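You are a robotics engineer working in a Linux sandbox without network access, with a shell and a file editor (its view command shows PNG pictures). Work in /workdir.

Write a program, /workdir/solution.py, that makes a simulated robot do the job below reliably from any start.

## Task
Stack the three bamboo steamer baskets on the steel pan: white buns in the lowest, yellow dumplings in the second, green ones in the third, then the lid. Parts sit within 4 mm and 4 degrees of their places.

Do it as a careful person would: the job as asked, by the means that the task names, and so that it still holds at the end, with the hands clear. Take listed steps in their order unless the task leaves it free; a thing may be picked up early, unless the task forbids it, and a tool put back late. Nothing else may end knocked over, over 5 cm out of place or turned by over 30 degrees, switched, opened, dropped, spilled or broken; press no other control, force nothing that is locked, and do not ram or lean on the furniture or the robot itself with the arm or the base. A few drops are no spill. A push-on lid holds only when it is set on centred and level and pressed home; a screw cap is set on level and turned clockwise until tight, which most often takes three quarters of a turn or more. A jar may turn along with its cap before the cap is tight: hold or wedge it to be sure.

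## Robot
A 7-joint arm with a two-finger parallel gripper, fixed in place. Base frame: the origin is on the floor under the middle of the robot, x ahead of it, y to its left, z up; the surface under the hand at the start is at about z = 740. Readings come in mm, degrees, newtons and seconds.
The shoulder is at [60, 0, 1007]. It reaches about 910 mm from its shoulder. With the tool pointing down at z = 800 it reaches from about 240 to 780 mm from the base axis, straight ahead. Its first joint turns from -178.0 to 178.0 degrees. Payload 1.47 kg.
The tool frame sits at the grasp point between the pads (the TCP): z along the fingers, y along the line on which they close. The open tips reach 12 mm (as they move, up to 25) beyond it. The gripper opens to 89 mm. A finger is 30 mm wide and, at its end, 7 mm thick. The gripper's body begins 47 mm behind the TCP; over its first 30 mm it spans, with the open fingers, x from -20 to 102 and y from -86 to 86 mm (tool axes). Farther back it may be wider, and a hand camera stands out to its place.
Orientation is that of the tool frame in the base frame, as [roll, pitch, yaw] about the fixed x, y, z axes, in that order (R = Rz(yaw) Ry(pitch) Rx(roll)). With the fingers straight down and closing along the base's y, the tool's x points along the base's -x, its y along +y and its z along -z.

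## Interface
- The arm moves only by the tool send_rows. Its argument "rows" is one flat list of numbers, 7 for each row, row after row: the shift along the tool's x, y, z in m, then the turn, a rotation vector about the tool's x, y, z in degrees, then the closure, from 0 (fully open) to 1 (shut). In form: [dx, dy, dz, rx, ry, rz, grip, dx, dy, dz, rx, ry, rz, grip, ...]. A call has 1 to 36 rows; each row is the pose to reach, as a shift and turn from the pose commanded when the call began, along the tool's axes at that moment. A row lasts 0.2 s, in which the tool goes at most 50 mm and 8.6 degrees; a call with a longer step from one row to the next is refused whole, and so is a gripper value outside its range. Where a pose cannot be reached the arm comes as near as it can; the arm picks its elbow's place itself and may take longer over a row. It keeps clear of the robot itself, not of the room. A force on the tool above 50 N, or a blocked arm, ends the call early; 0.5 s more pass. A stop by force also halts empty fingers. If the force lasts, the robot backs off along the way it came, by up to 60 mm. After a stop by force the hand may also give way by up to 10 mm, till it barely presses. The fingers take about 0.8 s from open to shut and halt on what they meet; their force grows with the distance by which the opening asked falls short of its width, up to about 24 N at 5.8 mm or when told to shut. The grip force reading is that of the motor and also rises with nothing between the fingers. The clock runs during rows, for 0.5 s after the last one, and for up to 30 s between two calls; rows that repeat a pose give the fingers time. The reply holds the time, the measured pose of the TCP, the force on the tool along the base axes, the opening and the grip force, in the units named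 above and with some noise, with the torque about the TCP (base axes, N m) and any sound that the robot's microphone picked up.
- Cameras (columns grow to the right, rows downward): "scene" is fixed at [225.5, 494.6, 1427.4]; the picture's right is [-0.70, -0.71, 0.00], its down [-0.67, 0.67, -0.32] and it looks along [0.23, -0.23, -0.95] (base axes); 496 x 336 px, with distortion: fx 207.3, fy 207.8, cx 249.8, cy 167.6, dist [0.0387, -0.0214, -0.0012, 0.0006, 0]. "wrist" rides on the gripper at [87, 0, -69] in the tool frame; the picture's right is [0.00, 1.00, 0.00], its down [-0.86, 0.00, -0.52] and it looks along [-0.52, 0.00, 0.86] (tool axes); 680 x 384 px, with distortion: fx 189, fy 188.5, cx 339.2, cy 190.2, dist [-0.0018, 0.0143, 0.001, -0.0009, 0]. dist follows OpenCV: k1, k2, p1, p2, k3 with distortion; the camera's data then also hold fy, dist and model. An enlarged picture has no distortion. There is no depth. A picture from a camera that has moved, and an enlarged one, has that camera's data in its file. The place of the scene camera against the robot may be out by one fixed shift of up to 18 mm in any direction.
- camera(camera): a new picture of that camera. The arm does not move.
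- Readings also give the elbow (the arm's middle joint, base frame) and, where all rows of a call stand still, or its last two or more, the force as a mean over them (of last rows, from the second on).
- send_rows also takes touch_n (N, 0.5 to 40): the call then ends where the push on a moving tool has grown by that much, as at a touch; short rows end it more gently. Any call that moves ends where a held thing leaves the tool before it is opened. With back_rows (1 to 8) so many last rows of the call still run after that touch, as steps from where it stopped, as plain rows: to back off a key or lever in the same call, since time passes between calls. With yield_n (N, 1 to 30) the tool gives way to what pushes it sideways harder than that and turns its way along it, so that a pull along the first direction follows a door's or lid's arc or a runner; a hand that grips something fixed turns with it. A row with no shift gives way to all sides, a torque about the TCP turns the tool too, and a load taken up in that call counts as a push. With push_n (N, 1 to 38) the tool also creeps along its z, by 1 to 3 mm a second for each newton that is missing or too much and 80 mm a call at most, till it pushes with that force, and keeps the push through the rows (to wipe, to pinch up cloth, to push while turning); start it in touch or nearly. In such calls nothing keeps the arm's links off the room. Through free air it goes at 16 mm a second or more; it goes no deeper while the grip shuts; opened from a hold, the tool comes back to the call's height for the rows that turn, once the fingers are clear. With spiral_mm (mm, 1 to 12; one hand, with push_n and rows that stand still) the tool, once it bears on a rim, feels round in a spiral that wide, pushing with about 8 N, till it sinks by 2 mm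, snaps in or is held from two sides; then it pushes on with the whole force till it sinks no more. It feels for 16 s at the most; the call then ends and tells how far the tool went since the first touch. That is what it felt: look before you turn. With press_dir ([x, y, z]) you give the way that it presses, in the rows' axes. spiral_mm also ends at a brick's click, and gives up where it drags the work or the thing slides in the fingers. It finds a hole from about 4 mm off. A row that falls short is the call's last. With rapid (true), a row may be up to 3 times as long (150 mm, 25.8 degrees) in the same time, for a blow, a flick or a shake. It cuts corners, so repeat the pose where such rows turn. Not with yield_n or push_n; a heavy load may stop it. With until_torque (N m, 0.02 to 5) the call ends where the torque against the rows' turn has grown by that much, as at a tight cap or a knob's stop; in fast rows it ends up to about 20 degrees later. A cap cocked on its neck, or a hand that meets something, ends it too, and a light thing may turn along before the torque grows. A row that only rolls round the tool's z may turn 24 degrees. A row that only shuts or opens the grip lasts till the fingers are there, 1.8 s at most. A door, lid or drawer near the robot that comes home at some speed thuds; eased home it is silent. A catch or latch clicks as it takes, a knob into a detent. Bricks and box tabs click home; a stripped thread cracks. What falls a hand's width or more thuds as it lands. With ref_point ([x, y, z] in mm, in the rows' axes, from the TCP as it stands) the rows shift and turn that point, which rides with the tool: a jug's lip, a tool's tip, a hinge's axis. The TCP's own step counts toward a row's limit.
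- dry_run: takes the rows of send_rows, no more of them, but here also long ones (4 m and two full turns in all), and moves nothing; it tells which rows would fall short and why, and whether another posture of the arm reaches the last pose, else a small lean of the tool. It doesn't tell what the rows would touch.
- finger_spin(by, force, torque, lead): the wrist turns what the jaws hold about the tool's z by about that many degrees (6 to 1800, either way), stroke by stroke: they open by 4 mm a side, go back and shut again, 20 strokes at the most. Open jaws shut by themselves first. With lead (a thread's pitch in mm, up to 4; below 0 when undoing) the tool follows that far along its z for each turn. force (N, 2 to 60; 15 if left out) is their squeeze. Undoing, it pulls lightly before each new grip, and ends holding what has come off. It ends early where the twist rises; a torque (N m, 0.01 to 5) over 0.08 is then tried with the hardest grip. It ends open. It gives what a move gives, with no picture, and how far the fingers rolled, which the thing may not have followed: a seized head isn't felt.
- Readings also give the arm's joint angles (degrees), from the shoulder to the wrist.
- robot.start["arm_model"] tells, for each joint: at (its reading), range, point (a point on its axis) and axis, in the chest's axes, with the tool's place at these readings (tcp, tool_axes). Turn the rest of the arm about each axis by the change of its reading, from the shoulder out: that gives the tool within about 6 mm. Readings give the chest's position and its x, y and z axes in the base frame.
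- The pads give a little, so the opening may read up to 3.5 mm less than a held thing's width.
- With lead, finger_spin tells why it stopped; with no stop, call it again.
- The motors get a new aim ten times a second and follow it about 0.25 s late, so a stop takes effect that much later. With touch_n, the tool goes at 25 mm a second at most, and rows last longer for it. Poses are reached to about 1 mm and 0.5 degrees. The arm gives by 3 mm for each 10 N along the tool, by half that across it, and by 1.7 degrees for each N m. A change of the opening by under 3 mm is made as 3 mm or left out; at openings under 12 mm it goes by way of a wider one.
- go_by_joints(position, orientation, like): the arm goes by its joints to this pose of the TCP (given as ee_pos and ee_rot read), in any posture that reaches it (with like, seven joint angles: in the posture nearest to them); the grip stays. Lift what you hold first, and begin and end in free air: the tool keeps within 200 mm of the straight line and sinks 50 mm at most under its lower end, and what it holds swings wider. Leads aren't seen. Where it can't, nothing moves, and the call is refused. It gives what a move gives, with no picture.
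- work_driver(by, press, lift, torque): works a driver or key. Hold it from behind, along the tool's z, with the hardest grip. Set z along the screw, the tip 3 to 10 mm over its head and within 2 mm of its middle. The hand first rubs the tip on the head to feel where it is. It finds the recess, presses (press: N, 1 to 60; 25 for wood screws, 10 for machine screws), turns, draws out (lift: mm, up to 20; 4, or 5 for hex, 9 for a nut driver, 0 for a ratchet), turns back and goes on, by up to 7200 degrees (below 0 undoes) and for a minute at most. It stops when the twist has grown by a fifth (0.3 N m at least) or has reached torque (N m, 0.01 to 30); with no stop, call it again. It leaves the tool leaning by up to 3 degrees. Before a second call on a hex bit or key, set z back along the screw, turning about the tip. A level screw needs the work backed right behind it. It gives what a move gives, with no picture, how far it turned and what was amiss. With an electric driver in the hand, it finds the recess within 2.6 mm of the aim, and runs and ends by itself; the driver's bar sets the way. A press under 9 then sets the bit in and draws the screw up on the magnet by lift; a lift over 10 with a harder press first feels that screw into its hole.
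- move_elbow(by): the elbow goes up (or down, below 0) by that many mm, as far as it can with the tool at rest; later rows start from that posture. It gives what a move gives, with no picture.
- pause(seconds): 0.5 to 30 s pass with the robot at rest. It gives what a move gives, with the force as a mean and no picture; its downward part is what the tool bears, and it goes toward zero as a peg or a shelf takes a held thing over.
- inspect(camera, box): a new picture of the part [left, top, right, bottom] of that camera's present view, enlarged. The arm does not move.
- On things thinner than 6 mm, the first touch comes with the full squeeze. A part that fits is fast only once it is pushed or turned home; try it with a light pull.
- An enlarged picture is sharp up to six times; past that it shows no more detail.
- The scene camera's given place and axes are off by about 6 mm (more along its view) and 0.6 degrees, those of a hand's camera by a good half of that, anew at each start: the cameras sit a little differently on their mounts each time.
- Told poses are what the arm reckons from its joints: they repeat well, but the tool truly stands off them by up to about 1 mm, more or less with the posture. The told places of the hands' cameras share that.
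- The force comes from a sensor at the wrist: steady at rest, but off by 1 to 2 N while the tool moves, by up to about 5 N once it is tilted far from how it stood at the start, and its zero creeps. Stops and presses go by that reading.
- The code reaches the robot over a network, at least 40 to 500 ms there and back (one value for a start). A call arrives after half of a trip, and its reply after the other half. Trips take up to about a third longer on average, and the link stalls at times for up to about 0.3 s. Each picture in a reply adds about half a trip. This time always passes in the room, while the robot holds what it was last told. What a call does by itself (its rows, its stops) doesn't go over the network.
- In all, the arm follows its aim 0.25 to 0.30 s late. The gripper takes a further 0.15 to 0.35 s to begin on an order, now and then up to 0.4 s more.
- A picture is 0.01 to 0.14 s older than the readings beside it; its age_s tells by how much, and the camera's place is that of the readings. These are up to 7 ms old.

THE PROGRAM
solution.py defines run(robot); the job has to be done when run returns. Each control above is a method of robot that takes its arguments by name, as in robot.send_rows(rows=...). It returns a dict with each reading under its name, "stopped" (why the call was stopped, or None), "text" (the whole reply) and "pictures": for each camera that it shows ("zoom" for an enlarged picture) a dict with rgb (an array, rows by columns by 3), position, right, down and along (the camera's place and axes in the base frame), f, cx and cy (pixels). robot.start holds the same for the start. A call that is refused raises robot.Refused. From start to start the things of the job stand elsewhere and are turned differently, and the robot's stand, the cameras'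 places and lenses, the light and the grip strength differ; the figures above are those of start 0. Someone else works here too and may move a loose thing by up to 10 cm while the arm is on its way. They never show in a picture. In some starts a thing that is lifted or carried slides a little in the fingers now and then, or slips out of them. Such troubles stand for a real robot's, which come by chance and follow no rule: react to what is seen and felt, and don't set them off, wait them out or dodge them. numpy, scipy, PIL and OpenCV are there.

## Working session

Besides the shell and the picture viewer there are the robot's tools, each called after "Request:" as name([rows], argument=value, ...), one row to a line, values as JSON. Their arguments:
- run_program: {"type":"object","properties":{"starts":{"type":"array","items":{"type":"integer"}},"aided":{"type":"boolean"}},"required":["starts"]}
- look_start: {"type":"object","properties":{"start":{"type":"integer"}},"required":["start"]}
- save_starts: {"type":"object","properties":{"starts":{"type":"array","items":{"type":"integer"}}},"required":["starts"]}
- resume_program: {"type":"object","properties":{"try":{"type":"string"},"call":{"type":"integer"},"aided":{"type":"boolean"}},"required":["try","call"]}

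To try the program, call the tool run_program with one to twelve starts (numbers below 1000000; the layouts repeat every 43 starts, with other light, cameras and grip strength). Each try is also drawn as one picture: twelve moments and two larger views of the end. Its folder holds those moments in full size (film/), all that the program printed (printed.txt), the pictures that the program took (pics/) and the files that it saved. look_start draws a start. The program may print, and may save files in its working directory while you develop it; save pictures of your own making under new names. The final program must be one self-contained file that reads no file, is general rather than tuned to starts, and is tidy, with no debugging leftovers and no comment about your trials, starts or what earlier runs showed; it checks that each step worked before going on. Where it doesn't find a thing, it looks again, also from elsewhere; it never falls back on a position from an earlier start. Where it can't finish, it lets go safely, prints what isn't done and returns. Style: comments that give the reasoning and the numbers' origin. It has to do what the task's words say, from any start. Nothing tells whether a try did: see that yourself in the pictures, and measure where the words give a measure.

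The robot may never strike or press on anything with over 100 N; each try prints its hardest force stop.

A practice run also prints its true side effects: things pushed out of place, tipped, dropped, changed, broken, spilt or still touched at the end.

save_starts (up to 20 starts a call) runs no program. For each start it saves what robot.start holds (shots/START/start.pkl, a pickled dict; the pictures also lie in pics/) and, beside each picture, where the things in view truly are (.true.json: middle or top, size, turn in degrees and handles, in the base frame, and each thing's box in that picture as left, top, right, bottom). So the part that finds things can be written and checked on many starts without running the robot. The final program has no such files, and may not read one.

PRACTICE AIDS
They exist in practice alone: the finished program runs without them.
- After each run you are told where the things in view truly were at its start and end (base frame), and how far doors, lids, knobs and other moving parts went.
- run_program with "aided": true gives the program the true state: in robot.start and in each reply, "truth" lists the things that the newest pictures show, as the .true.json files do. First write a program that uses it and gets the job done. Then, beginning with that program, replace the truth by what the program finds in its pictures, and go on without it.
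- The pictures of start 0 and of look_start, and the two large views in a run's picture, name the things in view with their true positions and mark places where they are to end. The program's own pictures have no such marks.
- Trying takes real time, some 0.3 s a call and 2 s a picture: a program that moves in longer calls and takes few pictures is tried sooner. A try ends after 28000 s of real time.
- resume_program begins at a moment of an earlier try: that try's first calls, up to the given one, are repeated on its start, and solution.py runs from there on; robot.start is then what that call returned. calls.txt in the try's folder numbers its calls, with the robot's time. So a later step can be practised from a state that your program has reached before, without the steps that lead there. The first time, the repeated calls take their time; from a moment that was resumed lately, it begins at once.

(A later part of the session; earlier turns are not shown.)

```bash
cd /workdir; cat src/c_arm.py src/d_plan.py
```

```text
# ---------------------------------------------------------------- the arm

class Arm:
    """Moves the hand and keeps track of where it is. A path is an array with the `numbers` of its poses."""

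    # The hand's own frame puts the wrist joint 247 mm over the TCP and 76 mm to the side of it,
    # and upper arm and forearm stretch to 648.8 mm (from the arm's model).
    WRIST_UP, WRIST_SIDE, STRETCH_LIMITS = 247, 76, (190, 640)
    TWIST_LIMIT = 155    # the last joint turns by 175 either way; a lean takes up some of that

    def __init__(self, robot):
        start = robot.start
        self.robot, self.asked_gap = robot, OPEN
        self.sag = 0.0    # how much lower the hand stands than the robot tells
        self.shoulder = start["chest position"] + np.dot(start["arm_model"]["point"][0], start["chest axes"])
        self.note(start)
        self.home = self.measured

    def note(self, reply, aim=None):
        """Rows count from the pose last commanded. It is known only from the aim and the reading: take their mean."""
        self.reply, self.gap = reply, reply["finger_gap"]
        told = pose(*reply["ee_pos"], reply["ee_rot"][2], -reply["ee_rot"][1], reply["ee_rot"][0])
        self.at = self.measured = raised(told @ TOOL, -self.sag)
        if aim is not None and not reply["stopped"] and self.distance_to(aim) < 3:
            self.at = aim @ pose(*numbers(np.linalg.inv(aim) @ self.measured) / 2)

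    def distance_to(self, at):
        return np.linalg.norm((self.measured - at)[:3, 3])

    def heading(self, at):
        return heading_of(at[..., :3, 3] - self.shoulder)

    def twist(self, hands):
        """How far the last joint is from its middle, where the camera is on the side away from the robot."""
        return wrap(yaw_of(hands) - self.heading(hands))

    def stretch(self, hands):
        """The distance from the shoulder to the wrist joint."""
        up = hands[..., :3, 2]
        offset = hands[..., :3, 3] + self.WRIST_UP * up - self.shoulder
        along = (offset * up).sum(-1)
        return np.hypot(along, np.linalg.norm(offset - along[..., None] * up, axis=-1) - self.WRIST_SIDE)

    def out_of_reach(self, hands):
        stretch = self.stretch(hands)
        return np.abs(stretch - np.clip(stretch, *self.STRETCH_LIMITS))

    def flipped(self):
        """Whether the wrist has swung through its straight pose into the other posture, which soon runs out of range."""
        return self.reply["joint angles"][5] < 0 or abs(self.reply["joint angles"][4]) > 110

    def go_home(self):
        """Back to the pose and posture of the start, high over the counter. The hand may sink by 50 mm on the way."""
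        start = self.robot.start
        self.rise(max(COUNTER + STACK_HEIGHT + 70 - self.at[2, 3], 0))
        with suppress(self.robot.Refused):
            self.note(self.robot.go_by_joints(position=[float(x) for x in start["ee_pos"]],
                                              orientation=[float(x) for x in start["ee_rot"]],
                                              like=[float(x) for x in start["joint angles"]]))

    def line(self, goal, pivot=(0, 0, 0)):
        """The path to a pose on which the hand's point `pivot` goes straight and the last joint stays in its range."""
        ends, joint = np.array([numbers(self.at), numbers(goal)]), self.reply["joint angles"][6]
        ends[:, 3] = (self.heading(self.at) - joint + wrap(self.twist(self.at) + joint),
                      self.heading(goal) + self.twist(goal))
        path = np.linspace(*ends, 41)
        swing = pose(0, 0, 0, *path[:, 3:].T)[:, :3, :3] @ pivot
        path[:, :3] += np.linspace(swing[0], swing[-1], len(path)) - swing
        return path

    def send(self, poses, **options):
        """One row for each pose. Tells why the call was stopped, if it was."""
        steps = np.linalg.inv(self.at @ TOOL) @ poses @ TOOL
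        turns = Rotation.from_matrix(steps[:, :3, :3]).as_rotvec(degrees=True)
        rows = np.column_stack([steps[:, :3, 3] / 1000, turns, np.full(len(poses), 1 - self.asked_gap / OPEN)])
        self.note(self.robot.send_rows(rows=rows.ravel().tolist(), **options), poses[-1])
        return self.reply["stopped"]

    def follow(self, legs, pace):
        """Go along these paths at up to `pace` mm and 7 degrees a row, easing in and out of each."""
        calls = [[]]
        for path in legs:
            steps = np.diff(path, axis=0)
            rows = np.r_[0, np.cumsum(np.maximum(np.linalg.norm(steps[:, :3], axis=1) / pace,
                                                 np.linalg.norm(steps[:, 3:], axis=1) / 7))]
            if rows[-1] < 0.005:
                continue
            # A call's turn has to stay under half a circle, so long paths go in pieces.
            marks = np.linspace(0, rows[-1], int(rows[-1] / 20) + 2)
            for low, high in zip(marks, marks[1:]):
                speeds = np.convolve(np.ones(int(high - low) + 1), np.ones(3))
                at = low + (high - low) * np.r_[np.cumsum(speeds) / speeds.sum(), 1]
                if len(calls[-1]) + len(at) > 36 or (low > 0 and calls[-1]):
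                    calls.append([])
                calls[-1] += list(pose(*(np.interp(at, rows, column) for column in path.T)))
        for poses in filter(None, calls):
            if self.send(np.array(poses)):
                raise Again(self.reply["stopped"])

    def feel_down(self, goal, beyond=0):
        """Creep down to a pose close by, or so far beyond it, until a touch. Tells how far above it the hand stayed."""
        unloaded = self.reply["force"][2]
        for _ in range(3):
            path = self.line(raised(goal, -beyond))
            # A stop takes effect a row late, and the arm presses with 3 N more for each mm: hence the short rows.
            count = min(int((self.distance_to(goal) + beyond) / 2.2) + 1, 35)
            shares = np.r_[1:count + 1, count] / count
            self.send(pose(*(path[0] + shares[:, None] * (path[-1] - path[0])).T), touch_n=2.7)
            short = self.measured[2, 3] - goal[2, 3]
            # The force reads up to 2 N off while the tool moves, so an early stop with no load is tried again.
            if short < 2.5 or self.reply["force"][2] > unloaded + 1.2:
                break
        return short

    def rise(self, by):
        self.follow([self.line(raised(self.at, by))], 15)

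    def grip(self, gap):
        self.asked_gap = gap
        self.send(np.array([self.at] * 2))

    def pinch(self, gap, force):
        """Close on soft food no deeper than this force needs, and tell if it is reached."""
        wide = self.asked_gap
        # The opening cannot be changed by less than 3 mm, so each narrower try starts from wide open again.
        for narrower in (0, 0.3, 0.6, 1, 1.5, 2.1, 2.8):
            # One reading is 0.3 N off, so six are averaged. While the fingers still hunt, theirs do not count.
            forces = []
            for _ in range(20):
                self.grip(gap - narrower)
                calm = not self.reply["stopped"] and self.reply["grasp_force"] < 3
                forces = forces + [self.reply["grasp_force"]] if calm else []
                if len(forces) == 6:
                    break
            if forces and np.mean(forces) > force:
                return True
            self.grip(wide)
        return False


class Eyes:
    """The wrist camera."""

    def __init__(self, robot, arm):
        self.robot, self.arm, self.lens = robot, arm, robot.start["pictures"]["wrist"]
        # The camera's told place strays from the hand's by over 1 mm, so it is reckoned from the hand's pose.
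        self.mount = self.told_mount = np.linalg.inv(arm.measured) @ camera_pose(self.lens)
        self.cast = None

    def view(self, point=None, half=0):
        """A picture of all that is in view, or an enlarged one of what lies within `half` of a point."""
        if point is None:
            picture = self.robot.camera(camera="wrist")["pictures"]["wrist"]
        else:
            ring = point + half * unit(np.arange(0, 360, 15))
            where = pixels(self.lens, self.arm.measured @ self.mount, ring)[0]
            size = np.array(self.lens["rgb"].shape[1::-1])
            low = np.clip(where.min(0), 0, size - 40)
            box = np.r_[low, np.clip(where.max(0), low + 40, size)]
            picture = self.robot.inspect(camera="wrist", box=[int(edge) for edge in box])["pictures"]["zoom"]
        if self.cast is None:
            self.cast = colour_cast(picture)
        view = View(picture, self.arm.measured @ self.mount, self.cast)
        for low, high in finger_boxes(self.arm.gap) + BODY_BOXES[:1]:
            view.hide(moved(self.arm.measured, np.column_stack(every(*zip(low, high)))))
        return view

    def calibrate(self, sightings, dots):
        """Find how the camera sits on the hand from pictures of the same dots, taken with the hand turned.

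        Each sighting is the hand's pose, a picture, the dots' numbers and their pixels. Tells the typical miss.
        """
        def misses(x):
            mount, shifts = self.told_mount @ pose(*x[:6]), x[7:7 + 2 * len(dots)].reshape(-1, 2)
            points = dots + np.column_stack([shifts, np.full(len(dots), x[6])])
            out = []
            for hand, picture, which, seen in sightings:
                expected, depth = pixels(picture, hand @ mount, points[which])
                out.append((expected - seen) * depth[:, None] / picture["f"])
            # Each miss is scaled by its likely size: 0.4 mm for a dot, 3 mm and 0.25 degrees for the mount.
            return np.r_[np.vstack(out).ravel() / 0.4, x[:3] / 3, x[3:6] / 0.25, x[6] / 0.5]
        solved = least_squares(misses, np.zeros(7 + 2 * len(dots)), loss="soft_l1", f_scale=2)
        self.mount = self.told_mount @ pose(*solved.x[:6])
        return 0.4 * np.percentile(np.abs(solved.fun[:-7]), 70)


# ---------------------------------------------------------------- planning

@dataclass
class Grip:
    thing: Thing
    cost: float
    approach: np.ndarray    # the hand's pose in the thing's frame before the fingers close
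    way: np.ndarray         # the same once they have closed; a round thing's frame is turned to suit
    width: float            # of the thing between the pads
    slack: float            # how much wider the fingers are on the way down
    lift: float             # how far above its place the hand waits


def grips(kind):
    """Ways to hold a thing: the hand's poses in the thing's frame, and a cost for each."""
    up = pose(z=tip_length(kind.hold))
    if kind is BASKET:
        # Anywhere on the wall, with the camera to either side. A lean turns about the middle of the pads.
        around, side, lean = every(np.arange(0, 360, 10), (-90, 90), (-10, 0, 10, 20, 30))
        x, y, _ = WALL_MIDDLE * unit(around).T
        half = (kind.height - kind.tips) / 2
        return pose(x, y, kind.tips + half, around + side, lean) @ raised(up, -half), (lean / 12) ** 2
    if kind is LID:
        yaw, lean, roll, shift = every(np.arange(0, 360, 15), (0, 7, 14, 21), [0], [0])
    elif kind is GREEN:
        yaw, lean, roll, shift = every((0, 180), (-6, 0, 6), (-4, 0, 4), (-3, 0, 3))
    else:
        yaw, lean, roll, shift = every([0], (-5, 0, 5, 10, 15, 20, 25), [0], (-6, -3, 0, 3, 6, 9))
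    # A tilt lowers one corner of the fingertips, so the hand stays higher by that much.
    z = kind.tips + 14 * np.abs(np.sin(np.radians(lean))) + 16 * np.abs(np.sin(np.radians(roll)))
    cost = (lean / (2.5 if kind is GREEN else 12)) ** 2 + (roll / 1.7) ** 2 + (shift / 4.5) ** 2
    if kind is BUN:
        # The pads have to reach some 5 mm past its widest part, or it slips out under them.
        past = (BUN_WAIST - z) * np.cos(np.radians(lean)) + shift * np.sin(np.radians(lean))
        cost += (np.maximum(5.5 - past, 0) / 1.2) ** 2
    return pose(yaw=yaw) @ pose(shift, 0, z, 0, lean, roll) @ up, cost


def settings(kind, places):
    """Poses in which a thing may be let go at these places (in the frame of its seat), and a cost for each."""
    if kind not in FOODS:
        # One that cannot be turned right in this grip is set on as it comes, and turned in a second grip.
        yaw = np.arange(0, 360, 30)
        return pose(yaw=yaw), 30.0 * (yaw % kind.period != 0)
    # Food may be let go a little tilted, which gains reach or keeps the fingers off the wall. It settles flat.
    if kind is GREEN:
        place, yaw, lean, roll = every(places, [90], (-6, 0, 6), (0, -4, -7, -10))
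    else:
        place, yaw, lean, roll = every(places, np.arange(0, 360, 10), (-10, -5, 0, 5), [0])
    x, y, _ = kind.spread * unit(place).T
    z = 0.8 + 0.7 * kind.radius * np.abs(np.sin(np.radians(lean))) + 14 * np.abs(np.sin(np.radians(roll)))
    return pose(x, y, z, place + yaw, lean, roll), (lean / 5) ** 2 + (roll / 7) ** 2


LEANS = np.arange(-30, 31, 10)    # beyond these the camera would come too near the floor, or the forearm the stack


def contacts(thing, direction):
    """The two points at which pads that close along a direction meet a piece of food."""
    body = moved(thing.at, np.vstack([BODIES[thing.kind], (0, 0, thing.kind.height)]))
    across = body @ direction
    ends = [(end, body[np.abs(across - end) < 1].mean(0)) for end in (across.min(), across.max())]
    return np.array([point + direction * (end - point @ direction) for end, point in ends])


def lying_grips(thing):
    """Ways to hold toppled food. For each direction of closing: the hand's poses, the food's width and the costs."""
    kind, at = thing.kind, thing.at
    oversize = np.ptp(BODIES[kind][:, 1]) - kind.width    # the outline in pictures is larger than what the pads feel
    heading = yaw_of(at) + 90 if kind is GREEN else heading_of(at[:3, 2])
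    lean, shift, depth = every(LEANS, (-6, 0, 6), (4, 7, 10))
    # A green dumpling is held by its ends, which come to lie close to the floor.
    cost = (shift / 5) ** 2 + ((depth - 4) / 1.5 if kind is GREEN else (depth - 10) / 4) ** 2
    for turn in np.arange(0, 360, 15 if kind is BUN else 90):
        direction = unit(heading + turn + 90)
        one, other = contacts(thing, direction)
        span = (other - one) @ direction
        hands = pose(*(one + other) / 2, heading + turn, lean) @ pose(shift, 0, tip_length(span - oversize) - depth)
        # Where the pads do not meet it opposite each other, it twists out of them.
        skew = np.degrees(np.arccos(min(span / np.linalg.norm(other - one), 1)))
        # It can be turned upright only about the line between the pads, and best by leaning the hand.
        left = tilt_of(pose(lean=LEANS)[:, None] @ np.linalg.inv(hands) @ at).min(0)
        yield hands, span - oversize, cost + left / 10 + 12 * (turn % 180 > 0) + (skew / 8) ** 2


def roll_upright(held, gap, lean):
    """The hand's poses that set held food down at the origin and roll it like a wheel until it falls onto its foot.

    The light pinch is the axle. Gives the tilt that is left, too.
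    """
    axle = contacts(held, np.array([0.0, 1, 0])).mean(0)
    hand = pose(lean=lean) @ pose(*-axle)
    at, hands, fingers = hand @ held.at, [], moved(hand, hand_points(gap)[0])[:, 2].min()
    axle = moved(np.linalg.inv(held.at), axle[None])
    while True:
        body = moved(at, BODIES[held.kind])
        foot = body[body[:, 2].argmin()]
        hands.append(pose(*moved(at, axle)[0] - (0, 0, foot[2])) @ hand)
        # It falls onto its foot from 40 degrees; the rest is a margin for slip.
        if tilt_of(at) < 25 or abs(at[1, 2]) > 0.4 or (hands[-1] - hand)[2, 3] + fingers < 3.3:
            return np.array(hands), tilt_of(at)
        at = pose(*foot * (1, 1, 0), 0, 5 * np.sign(at[0, 2])) @ pose(*-foot) @ at


class Room:
    """What is known to stand on the counter, and the ways that this leaves open for the hand."""

    def __init__(self, arm):
        self.arm = arm
        self.loose = []     # things that stand by themselves
        self.stack = []     # the pan and the parts that sit well on it, from the bottom up
        self.on_top = []    # what rests on the stack and belongs to the step in hand
        # Walls and the leaflet are not mapped. The hand keeps within the outline of the robot's own place,
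        # its own at the start and all things seen, and so stays off them.
        self.free = np.vstack([arm.shoulder + 200 * unit(np.arange(0, 360, 30)), moved(arm.measured, hand_points(OPEN)[1])])
        self.widen(self.free)

    def widen(self, points):
        hull = ConvexHull(np.vstack([self.free, points])[:, :2])
        self.free, self.borders = np.vstack([self.free, points])[hull.vertices], hull.equations

    def outside(self, points):
        return np.maximum((points[..., :2] @ self.borders[:, :2].T + self.borders[:, 2]).max(-1), 0)

    def of(self, kind):
        return [thing for thing in self.loose if thing.kind is kind]

    def add(self, thing):
        """Whatever was on the map in its place is this same thing, or has gone."""
        def group(kind):
            return kind in FOODS, kind is TRAY
        within = 20 if thing.kind in FOODS else np.inf if thing.kind is TRAY else 100
        self.loose = [other for other in self.loose
                      if group(other.kind) != group(thing.kind)
                      or np.linalg.norm(other.middle() - thing.middle()) > within] + [thing]
        corners = np.array([(c.real, c.imag, 0) for c in CORNERS])
        self.widen(moved(thing.at, corners if thing.kind is TRAY else envelope(thing.kind)))

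    def forget(self, thing):
        self.loose, self.on_top = ([other for other in things if other is not thing]
                                   for things in (self.loose, self.on_top))

    def on_tray(self, at):
        return any((np.abs((np.linalg.inv(tray.at) @ at)[:2, 3]) < TRAY_HALF).all() for tray in self.of(TRAY))

    def may_hold_food(self, point):
        """Whether a piece that fell between the tray and the stack could lie here; it rolls by less than 100 mm."""
        pan, here = self.stack[0].at, pose(*point)
        ends = [complex(*thing.at[:2, 3]) for thing in self.stack[:1] + self.of(TRAY)]
        beside, _ = distances(point, np.array([solid(TRAY.radius + 60, 0, ends[0], ends[-1])], complex))
        return (beside[0] < 0 and self.outside(point) < 100 and apart(here, pan) > PAN.radius
                and apart(here, pose(*self.arm.shoulder)) > 330)

    def holder(self, at):
        """The basket or lid in or on which food at this place lies, if any."""
        return next((thing for thing in self.stack[::-1] + self.loose
                     if thing.kind in (BASKET, LID) and apart(thing.at, at) < WALL_MIDDLE), None)

    def floor(self, at):
        """The height at which food at this place rests."""
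        holder = self.holder(at)
        if holder:
            return holder.at[2, 3] + (BASKET_FLOOR if holder.kind is BASKET else LID_TOP)
        return COUNTER + TRAY_FLOOR * self.on_tray(at)

    def open_spots(self, near):
        """Level poses on the counter or tray round a point, and a cost that rises within 40 mm of anything."""
        spots = pose(*every(*(np.arange(-250, 251, 20) + near[:2, None])))
        feet = spots[:, None, :3, 3]
        cost = (np.maximum(40 - self.clearance(feet, None), 0) / 3 + self.outside(feet[:, 0])
                + 100 * np.array([self.holder(spot) is not None for spot in spots]) + apart(spots, pose(*near)) / 100)
        return spots @ pose(z=[self.floor(spot) for spot in spots], yaw=self.arm.heading(spots)), cost

    def solids(self, points, without=None, margin=30):
        """The solids that come near these points."""
        rows = np.vstack([np.array([solid(0, 0)], complex)] +
                         [thing.solids() for thing in self.loose + self.stack + self.on_top if thing is not without])
        points = points.reshape(-1, 3)
        near = (np.maximum(*distances(points[::len(points) // 1500 + 1], rows)) < margin).any(0)
        near[0] = True
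        return rows[near]

    def clearance(self, points, without):
        solids = self.solids(points, without)
        return np.concatenate([np.maximum(*distances(part, solids)).min((1, 2))
                               for part in np.array_split(points, len(points) // 200 + 1)])

    def awkwardness(self, hands, gap, via=(), without=None):
        """A cost for each hand pose, endless where the arm cannot take it or the poses `via` that lead to it."""
        cost = 0.5 * (self.arm.twist(hands) / 150) ** 2
        for at in (hands, *via):
            cost += 0.5 * (np.maximum(self.arm.stretch(at) - 600, 0) / 40) ** 2
            cost[(self.arm.out_of_reach(at) > 0) | (np.abs(self.arm.twist(at)) > Arm.TWIST_LIMIT)] = np.inf
        possible = np.isfinite(cost)
        if possible.any():
            slim, bulk = (moved(hands[possible], points) for points in hand_points(gap))
            # The fingers should have 6 mm of room and need 1; the bulk of the hand should have 14.
            room = self.clearance(slim, without)
            cost[possible] += ((np.maximum(6 - room, 0) / 2) ** 2 + 25 * np.maximum(1 - room, 0)
                               + (np.maximum(14 - self.clearance(bulk, without), 0) / 5) ** 2
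                               + (self.outside(bulk).max(1) / 15) ** 2)
        return cost

    def blocked(self, grip):
        """Whether the fingers would not quite fit in beside the thing."""
        slim = moved(grip.thing.at @ grip.approach, hand_points(grip.width + grip.slack)[0])
        return not grip.cost < 150 or self.clearance(slim[None], grip.thing)[0] < 0

    def leaning_costs(self, hands, gap, floor, without=None):
        """`awkwardness` for hands that lean so far that they could touch the floor, or the wrist the stack."""
        slim, bulk = (moved(hands, points)[..., 2].min(1) - floor for points in hand_points(gap))
        top, axis = self.stack[-1], complex(*self.stack[-1].at[:2, 3])
        tower = np.array([solid(top.kind.radius, top.at[2, 3] + top.kind.height, axis, axis)], complex)
        wrist = np.maximum(*distances(moved(hands, WRIST_POINTS), tower)).min((1, 2))
        barred = (slim < 1.5) | (bulk < 10) | (wrist < 15)
        return np.where(barred, np.inf, self.awkwardness(hands, gap, [raised(hands, 60)], without))

    def route(self, goal, cargo):
        """Three legs to a pose: straight up, across over everything, straight down.

        `cargo` holds the points of what is carried, in the hand's frame.
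        """
        arm = self.arm
        slim, bulk = hand_points(max(arm.gap, arm.asked_gap))
        points = np.vstack([slim[::3], bulk, cargo])
        line = arm.line(goal, cargo.mean(0) if len(cargo) else np.zeros(3))
        inward = -unit(arm.heading(pose(*line.T))) * np.sin(np.linspace(0, np.pi, len(line)))[:, None] ** 0.7
        options = []
        for bow in (0, 40, 80, 160, -60):
            path = line.copy()
            path[:, :3] += bow * inward
            swept = moved(pose(*path.T), points)
            beside, over = distances(swept, self.solids(swept * (1, 1, 0)))
            # 12 mm over all that is within 20, and over anything loose that may have been moved into the way.
            lift = np.maximum(np.where(beside < 20, 12 - over, 0).max((1, 2)), COUNTER + 69 - swept[..., 2].min(1))
            gone = np.r_[0, np.cumsum(np.linalg.norm(np.diff(swept[..., :2], axis=0), axis=2).max(1))]
            # Heights change no steeper than 1 to 1, so the cargo stays low as long as it can.
            path[:, 2] = (path[:, 2] + np.maximum(lift, 0) - np.abs(gone - gone[:, None])).max(1)
            outside = self.outside(swept).max(1)
            options.append((arm.out_of_reach(pose(*path.T)).max() + outside.max() - outside[[0, -1]].max()
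                            + abs(bow) / 20, path))
        path = min(options, key=lambda option: option[0])[1]
        return np.array([line[0], path[0]]), path, np.array([path[-1], line[-1]])
```

```bash
cd /workdir; sed -n 1,310p src/e_job.py
```

```text
# ---------------------------------------------------------------- the job

class Job:
    SPARE_TRIES = 10     # for each step, on top of one for each thing
    HOVER = 18           # between the fingertips or the held thing and what they are about to go down on
    CLOSE, HIGH = 190, 320   # the camera's height over what it looks at

    def __init__(self, robot):
        self.robot, self.arm = robot, Arm(robot)
        self.eyes, self.room = Eyes(robot, self.arm), Room(self.arm)
        self.held = None    # the thing in the hand, with its pose in the hand's frame
        self.origin = None  # the hand's pose where that thing was gripped
        self.width = 0      # its width between the pads
        self.dismissed = []  # points at which a patch turned out not to be food
        self.tried = []     # the hand's poses in all grips of this step, so that one which failed is not repeated
        self.overlook = None  # the hand's pose from which the stack is judged
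        self.height_error = 0.0  # how much too high the stack shows from there
        self.steps = [kind for food in FOODS for kind in (BASKET, food)] + [LID]

    def build(self):
        self.survey()
        while self.steps:
            self.do_step(self.steps[0])
            self.steps.pop(0)

    # ------------------------------------------------ getting about and looking

    def travel(self, goal):
        cargo = moved(self.held.at, envelope(self.held.kind)) if self.held else np.zeros((0, 3))
        self.arm.follow(self.room.route(goal, cargo), 25 if self.held else 35)
        if self.arm.distance_to(goal) > 5:
            raise Again("the hand did not get there")

    def vantage(self, point, height):
        """A pose with the camera over a point, or as near to that as there is reach and room."""
        heading = self.arm.heading(pose(*point))
        turn, lean, back, higher = every(np.arange(-90, 91, 30), (14, 24), (0, 30, 60, 120, 200), (0, 60, 120))
        hands = pose(yaw=heading + turn, lean=lean)
        hands[:, :3, 3] = (point + np.outer(height + higher, (0, 0, 1)) - np.outer(back, unit(heading))
                           - hands[:, :3, :3] @ self.eyes.mount[:3, 3])
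        cost = (self.room.awkwardness(hands, OPEN) + (back / 20) ** 2 + (higher / 40) ** 2 + lean / 20
                + np.abs(self.arm.twist(hands) - self.arm.twist(self.arm.at)) / 300)
        if not np.isfinite(cost.min()):
            raise Again("that spot cannot be looked at")
        return hands[cost.argmin()]

    def look_from(self, hand):
        self.arm.asked_gap = OPEN
        if self.arm.flipped():
            with suppress(Again):
                self.travel(self.arm.home)
            self.arm.go_home()
        self.travel(hand)

    def look_down(self, point, height):
        self.look_from(self.vantage(point, height))

    def view(self, point=None, half=0, past_stack=True):
        """A view in which the held thing and, if the look goes past it, the stack count as hidden parts."""
        view = self.eyes.view(point, half)
        if self.held:
            view.hide(moved(self.arm.measured @ self.held.at, envelope(self.held.kind)))
        for part in self.room.stack[1:] if past_stack else ():
            view.hide(moved(part.at, envelope(part.kind)))
        return view

    def notice(self, view, kind, point, half):
        """Put the loose things of a kind that show round a point on the map, and give them."""
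        room, seen = self.room, []
        for at in find(view, kind, (*point[:2], COUNTER + TRAY_FLOOR * (kind in FOODS)), half):
            if any(apart(at, part.at) < 60 for part in room.stack):
                continue
            if kind in FOODS and not room.on_tray(at):
                # Off the tray the test is stricter: a floor tile beyond the counter's edge can pass for a bun.
                at = refind(view, kind, raised(at, room.floor(at) - at[2, 3]), 0.92)
            elif kind not in FOODS and view.grain(at[:3, 3]) > 1 and all(apart(at, t.at) > 12 for t in room.of(kind)):
                # From afar one round thing is easily taken for another, so a new one is checked enlarged.
                at = refind(self.view(at[:3, 3] + (0, 0, kind.height), 110), kind, at, 0.72)
            if at is not None:
                seen.append(Thing(kind, at))
                room.add(seen[-1])
        # With more on the map than there can be, those that failed to show have been moved.
        missed = [thing for thing in room.of(kind) if thing not in seen and apart(thing.at, pose(*point)) < half]
        for thing in missed[:max(len(room.of(kind)) - self.left(kind), 0)]:
            room.loose.remove(thing)
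        return seen

    def left(self, kind):
        """How many things of a kind are not on the stack."""
        if kind in FOODS and kind not in self.steps:
            return 0
        return kind.count - sum(thing.kind is kind for thing in self.room.stack + self.room.on_top)

    def notice_food(self, point):
        """From above a point: put the tray and the food round it on the map."""
        view = self.view(point, 200)
        tray = find_tray(view, (*point[:2], COUNTER), 260)
        if tray is not None:
            self.room.add(Thing(TRAY, tray))
        room, kind = self.room, self.steps[0]
        seen = [thing for food in FOODS if self.left(food) for thing in self.notice(view, food, point, 190)]
        # A piece that is needed now and is missing may have fallen over.
        for spot in patches(view, kind, (*point[:2], COUNTER), 190) if kind in FOODS else ():
            known = [thing.middle() for thing in room.loose if thing.kind in FOODS] + self.dismissed
            if (len(room.of(kind)) < self.left(kind) and room.may_hold_food(spot)
                    and all(np.linalg.norm((spot - other)[:2]) > 18 for other in known)):
                thing = self.examine(kind, spot)
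                if thing:
                    room.add(thing)
                    seen.append(thing)
                else:
                    self.dismissed.append(spot)
        return seen

    def examine(self, kind, point):
        """Look from four sides at what may be a piece of food in any attitude. Gives the piece, or None."""
        holder, floor = self.room.holder(pose(*point)), self.room.floor(pose(*point))
        point, views = np.r_[point[:2], floor + kind.height / 2], []
        for side in self.arm.heading(pose(*point)) + np.arange(45, 360, 90):
            with suppress(Again):
                self.look_down(point + 65 * unit(side), 165)
                views.append(self.view(point, 55, past_stack=holder not in self.room.stack))
        if holder and holder.kind is BASKET:
            radius, height = BASKET.rings[-1]
            for view in views:
                view.clear *= view.cover(moved(holder.at, radius * unit(np.arange(0, 360, 10)) + (0, 0, height)))
        at = find_any_way_up(views, kind, point) if len(views) > 1 else None
        if at is None:
            return None
        thing = Thing(kind, at)
        if not thing.toppled():
            thing.at = pose(*thing.middle()[:2], floor if at[2, 3] < floor + 5 else at[2, 3], yaw_of(at))
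        return thing

    def scan(self, point, for_food):
        """Map all that shows from high over a point of the counter."""
        self.look_down(point, self.HIGH)
        view = self.view()
        tray = find_tray(view, point, 500)
        if tray is not None:
            self.room.add(Thing(TRAY, tray))
        for kind in (PAN, LID, BASKET):
            if self.left(kind):
                self.notice(view, kind, point, 450)
        if for_food:
            self.notice_food(point)

    def spots(self, near):
        """Points all over the known part of the counter, from this one outwards; first along the way to the stack."""
        stack = self.room.stack[0].at[:3, 3] if self.room.stack else near
        x, y = every(np.arange(-900, 901, 50), np.arange(-900, 901, 50))
        grid, visited = np.column_stack([x + self.arm.shoulder[0], y + self.arm.shoulder[1], COUNTER + 0 * x]), []
        distance = np.hypot(x, y)
        while True:
            options = grid[(self.room.outside(grid) == 0) & (distance > 330)]
            for spot in visited:
                options = options[np.linalg.norm(options - spot, axis=1) > 180]
            if not len(options):
                return
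            visited.append(options[(np.linalg.norm(options[:, :2] - near[:2], axis=1)
                                    + 0.8 * np.linalg.norm(options[:, :2] - stack[:2], axis=1)).argmin()])
            yield visited[-1]

    def search(self, kind, near, least=1):
        """Look from one spot after another until so many things of a kind are on the map."""
        for spot in self.spots(near):
            if len(self.room.of(kind)) >= least:
                return
            try:
                self.scan(spot, kind in FOODS)
            except Again as why:
                print(f"Looking for a {kind.name}: {why}")
        if not self.room.of(kind):
            raise Trouble(f"no {kind.name} is to be seen")

    def fetch(self, kind):
        """A loose thing of this kind, freshly seen. A toppled one goes first, then the farthest: it has least choice."""
        def urgency(thing):
            return thing.toppled(), apart(thing.at, pose(*self.arm.shoulder))
        near = self.middle_of(TRAY) if kind in FOODS else self.middle_of(BASKET, LID)
        for _ in range(6):
            self.search(kind, near)
            thing = max(self.room.of(kind), key=urgency)
            if thing.toppled():
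                return thing
            near = thing.at[:3, 3]
            if kind in FOODS:
                point = self.room.of(TRAY)[0].at[:3, 3] if self.room.on_tray(thing.at) else near
                self.look_down(point, self.HIGH)
                seen = [other for other in self.notice_food(point) if other.kind is kind]
                if seen:
                    return max(seen, key=urgency)
            else:
                point = near + (0, 0, kind.rings[0][1])
                self.look_down(point, self.CLOSE)
                view = self.view(point, 125)
                for found in self.notice(view, kind, point, 25):
                    found.at = with_heading(view, kind, found.at)
                    return found
            self.room.forget(thing)
            self.scan(np.r_[near[:2], COUNTER], kind in FOODS)
        raise Trouble(f"no {kind.name} shows clearly")

    # ------------------------------------------------ getting ready

    def survey(self):
        """Find everything, beginning where the scene camera shows the blue tray."""
        picture = self.robot.start["pictures"]["scene"]
        plan = Plan(View(picture, camera_pose(picture), colour_cast(picture)), np.r_[self.arm.shoulder[:2], COUNTER], 900, 4)
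        patches = plan.blobs(is_blue(plan.colours), 15e3, 80e3)
        point = max(patches, key=len).mean(0) if patches else np.r_[self.arm.at[:2, 3], COUNTER]
        self.room.widen(point + 100 * unit(np.arange(0, 360, 30)))
        self.scan(point, True)
        self.search(YELLOW, point, 3)
        for kind in (PAN, LID, BASKET):
            self.search(kind, self.middle_of(PAN, LID, BASKET), kind.count)
        self.feel_counter()
        self.calibrate()
        self.scan(self.middle_of(PAN, LID, BASKET), False)
        self.stand_on(self.fetch(PAN))

    def middle_of(self, *kinds):
        things = [thing for thing in self.room.loose if thing.kind in kinds] or self.room.loose
        return np.r_[np.mean([thing.at[:2, 3] for thing in things], 0), COUNTER]

    def feel_counter(self):
        """The told height can be 3 mm off, which is more than the fingertips have to spare. One light touch tells."""
        room, arm = self.room, self.arm
        spots, cost = room.open_spots(self.middle_of(PAN, TRAY))
        hands = raised(spots, tip_length(GREEN.hold))
        cost += room.awkwardness(hands, GREEN.hold) + 100 * (spots[:, 2, 3] > COUNTER)
        arm.asked_gap = GREEN.hold
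        for _ in range(4):
            hand = hands[cost.argmin()]
            self.travel(raised(hand, 62))
            short = arm.feel_down(hand, 6)
            touched = arm.reply["stopped"]
            arm.rise(62)
            if touched and abs(short) < 5:
                arm.sag += short
                arm.note(arm.reply)
                return
            cost += 100 * (apart(hands, hand) < 80)
        print("The counter's height is uncertain.")

    def calibrate(self):
        """The camera sits up to 6 mm off its told place. The yellow dumplings' red dots serve as marks to find that."""
        for _ in range(3):
            dots = np.array([thing.at[:3, 3] for thing in self.room.of(YELLOW)]) + (0, 0, DOT_HEIGHT)
            middle = dots.mean(0)
            heading, distance = self.arm.heading(pose(*middle)), apart(pose(*middle), pose(*self.arm.shoulder))
            x, y, _ = self.arm.shoulder + unit(heading) * min(distance, 620)
            sightings = []
            for twist, lean, height in ((-120, 0, 150), (0, 0, 150), (120, 0, 150), (0, 0, 250), (0, 30, 170)):
                self.travel(pose(x, y, COUNTER + height, heading + twist, lean))
                view = self.view(middle, np.linalg.norm(dots - middle, axis=1).max() + 30)
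                plan = Plan(view, middle, 160, 0.5)
                found = np.array([blob.mean(0) for blob in plan.blobs(is_dot(plan.colours), 15, 110)]).reshape(-1, 3)
                which, match = np.nonzero(np.linalg.norm(dots[:, None] - found, axis=2) < 20)
                sightings.append((self.arm.measured, view.picture, which, view.project(found[match])))
            if all(len(which) for _, _, which, _ in sightings[:3]) and self.eyes.calibrate(sightings, dots) < 0.7:
                return
            self.scan(np.r_[middle[:2], COUNTER], True)
            self.search(YELLOW, middle)
        print("The camera's calibration is uncertain.")

    def stand_on(self, pan):
        """Make the pan the foot of the stack. The leaflet draws it with its -y handle towards the cook."""
        if (np.linalg.inv(pan.at) @ pose(*self.arm.shoulder))[1, 3] > 0:
            pan.at = pan.at @ pose(yaw=180)
        self.room.loose.remove(pan)
        self.room.stack = [pan]
        self.choose_overlook()

    # ------------------------------------------------ the stack

    def choose_overlook(self):
        """The arm stands up to 1 mm off, depending on its posture. So all levels are judged from one and the same."""
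        self.overlook = self.vantage(self.room.stack[0].at[:3, 3] + (0, 0, STACK_HEIGHT), 140)

    def seat(self, kind):
        """The frame in which a thing's places on the stack are given."""
        pan, top = self.room.stack[0], self.room.stack[-1]
        # Up to 1 mm of the play in each joint is used to keep the stack on the pan's axis.
        xy = top.at[:2, 3] + (pan.at - top.at)[:2, 3] / max(apart(pan.at, top.at), 1)
        return pose(*xy, top.at[2, 3] + (BASKET_FLOOR if kind in FOODS else top.kind.height - NEST), yaw_of(pan.at))

    def rim(self):
        top = self.room.stack[-1]
        return top.at[:3, 3] + (0, 0, top.kind.height)

    def stack_offset(self, view):
        """How far the stack's top shows from where it is on the map, or None if it is not about there."""
        top = self.room.stack[-1]
        at = refind(view, top.kind, top.at)
        return None if at is None or apart(at, top.at) > 6 else (at - top.at)[:3, 3]

    def shift_stack(self, by):
        for thing in self.room.stack + self.room.on_top:
            thing.at = pose(*by) @ thing.at

    def recover_stack(self):
        """Find the stack again after it has been moved."""
        top = self.room.stack[-1]
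        for spot in self.spots(self.rim()):
            self.look_down(np.r_[spot[:2], self.rim()[2]], 260)
            for at in find(self.view(past_stack=False), top.kind, np.r_[spot[:2], top.at[2, 3]], 160):
                self.shift_stack(at[:3, 3] - top.at[:3, 3])
```

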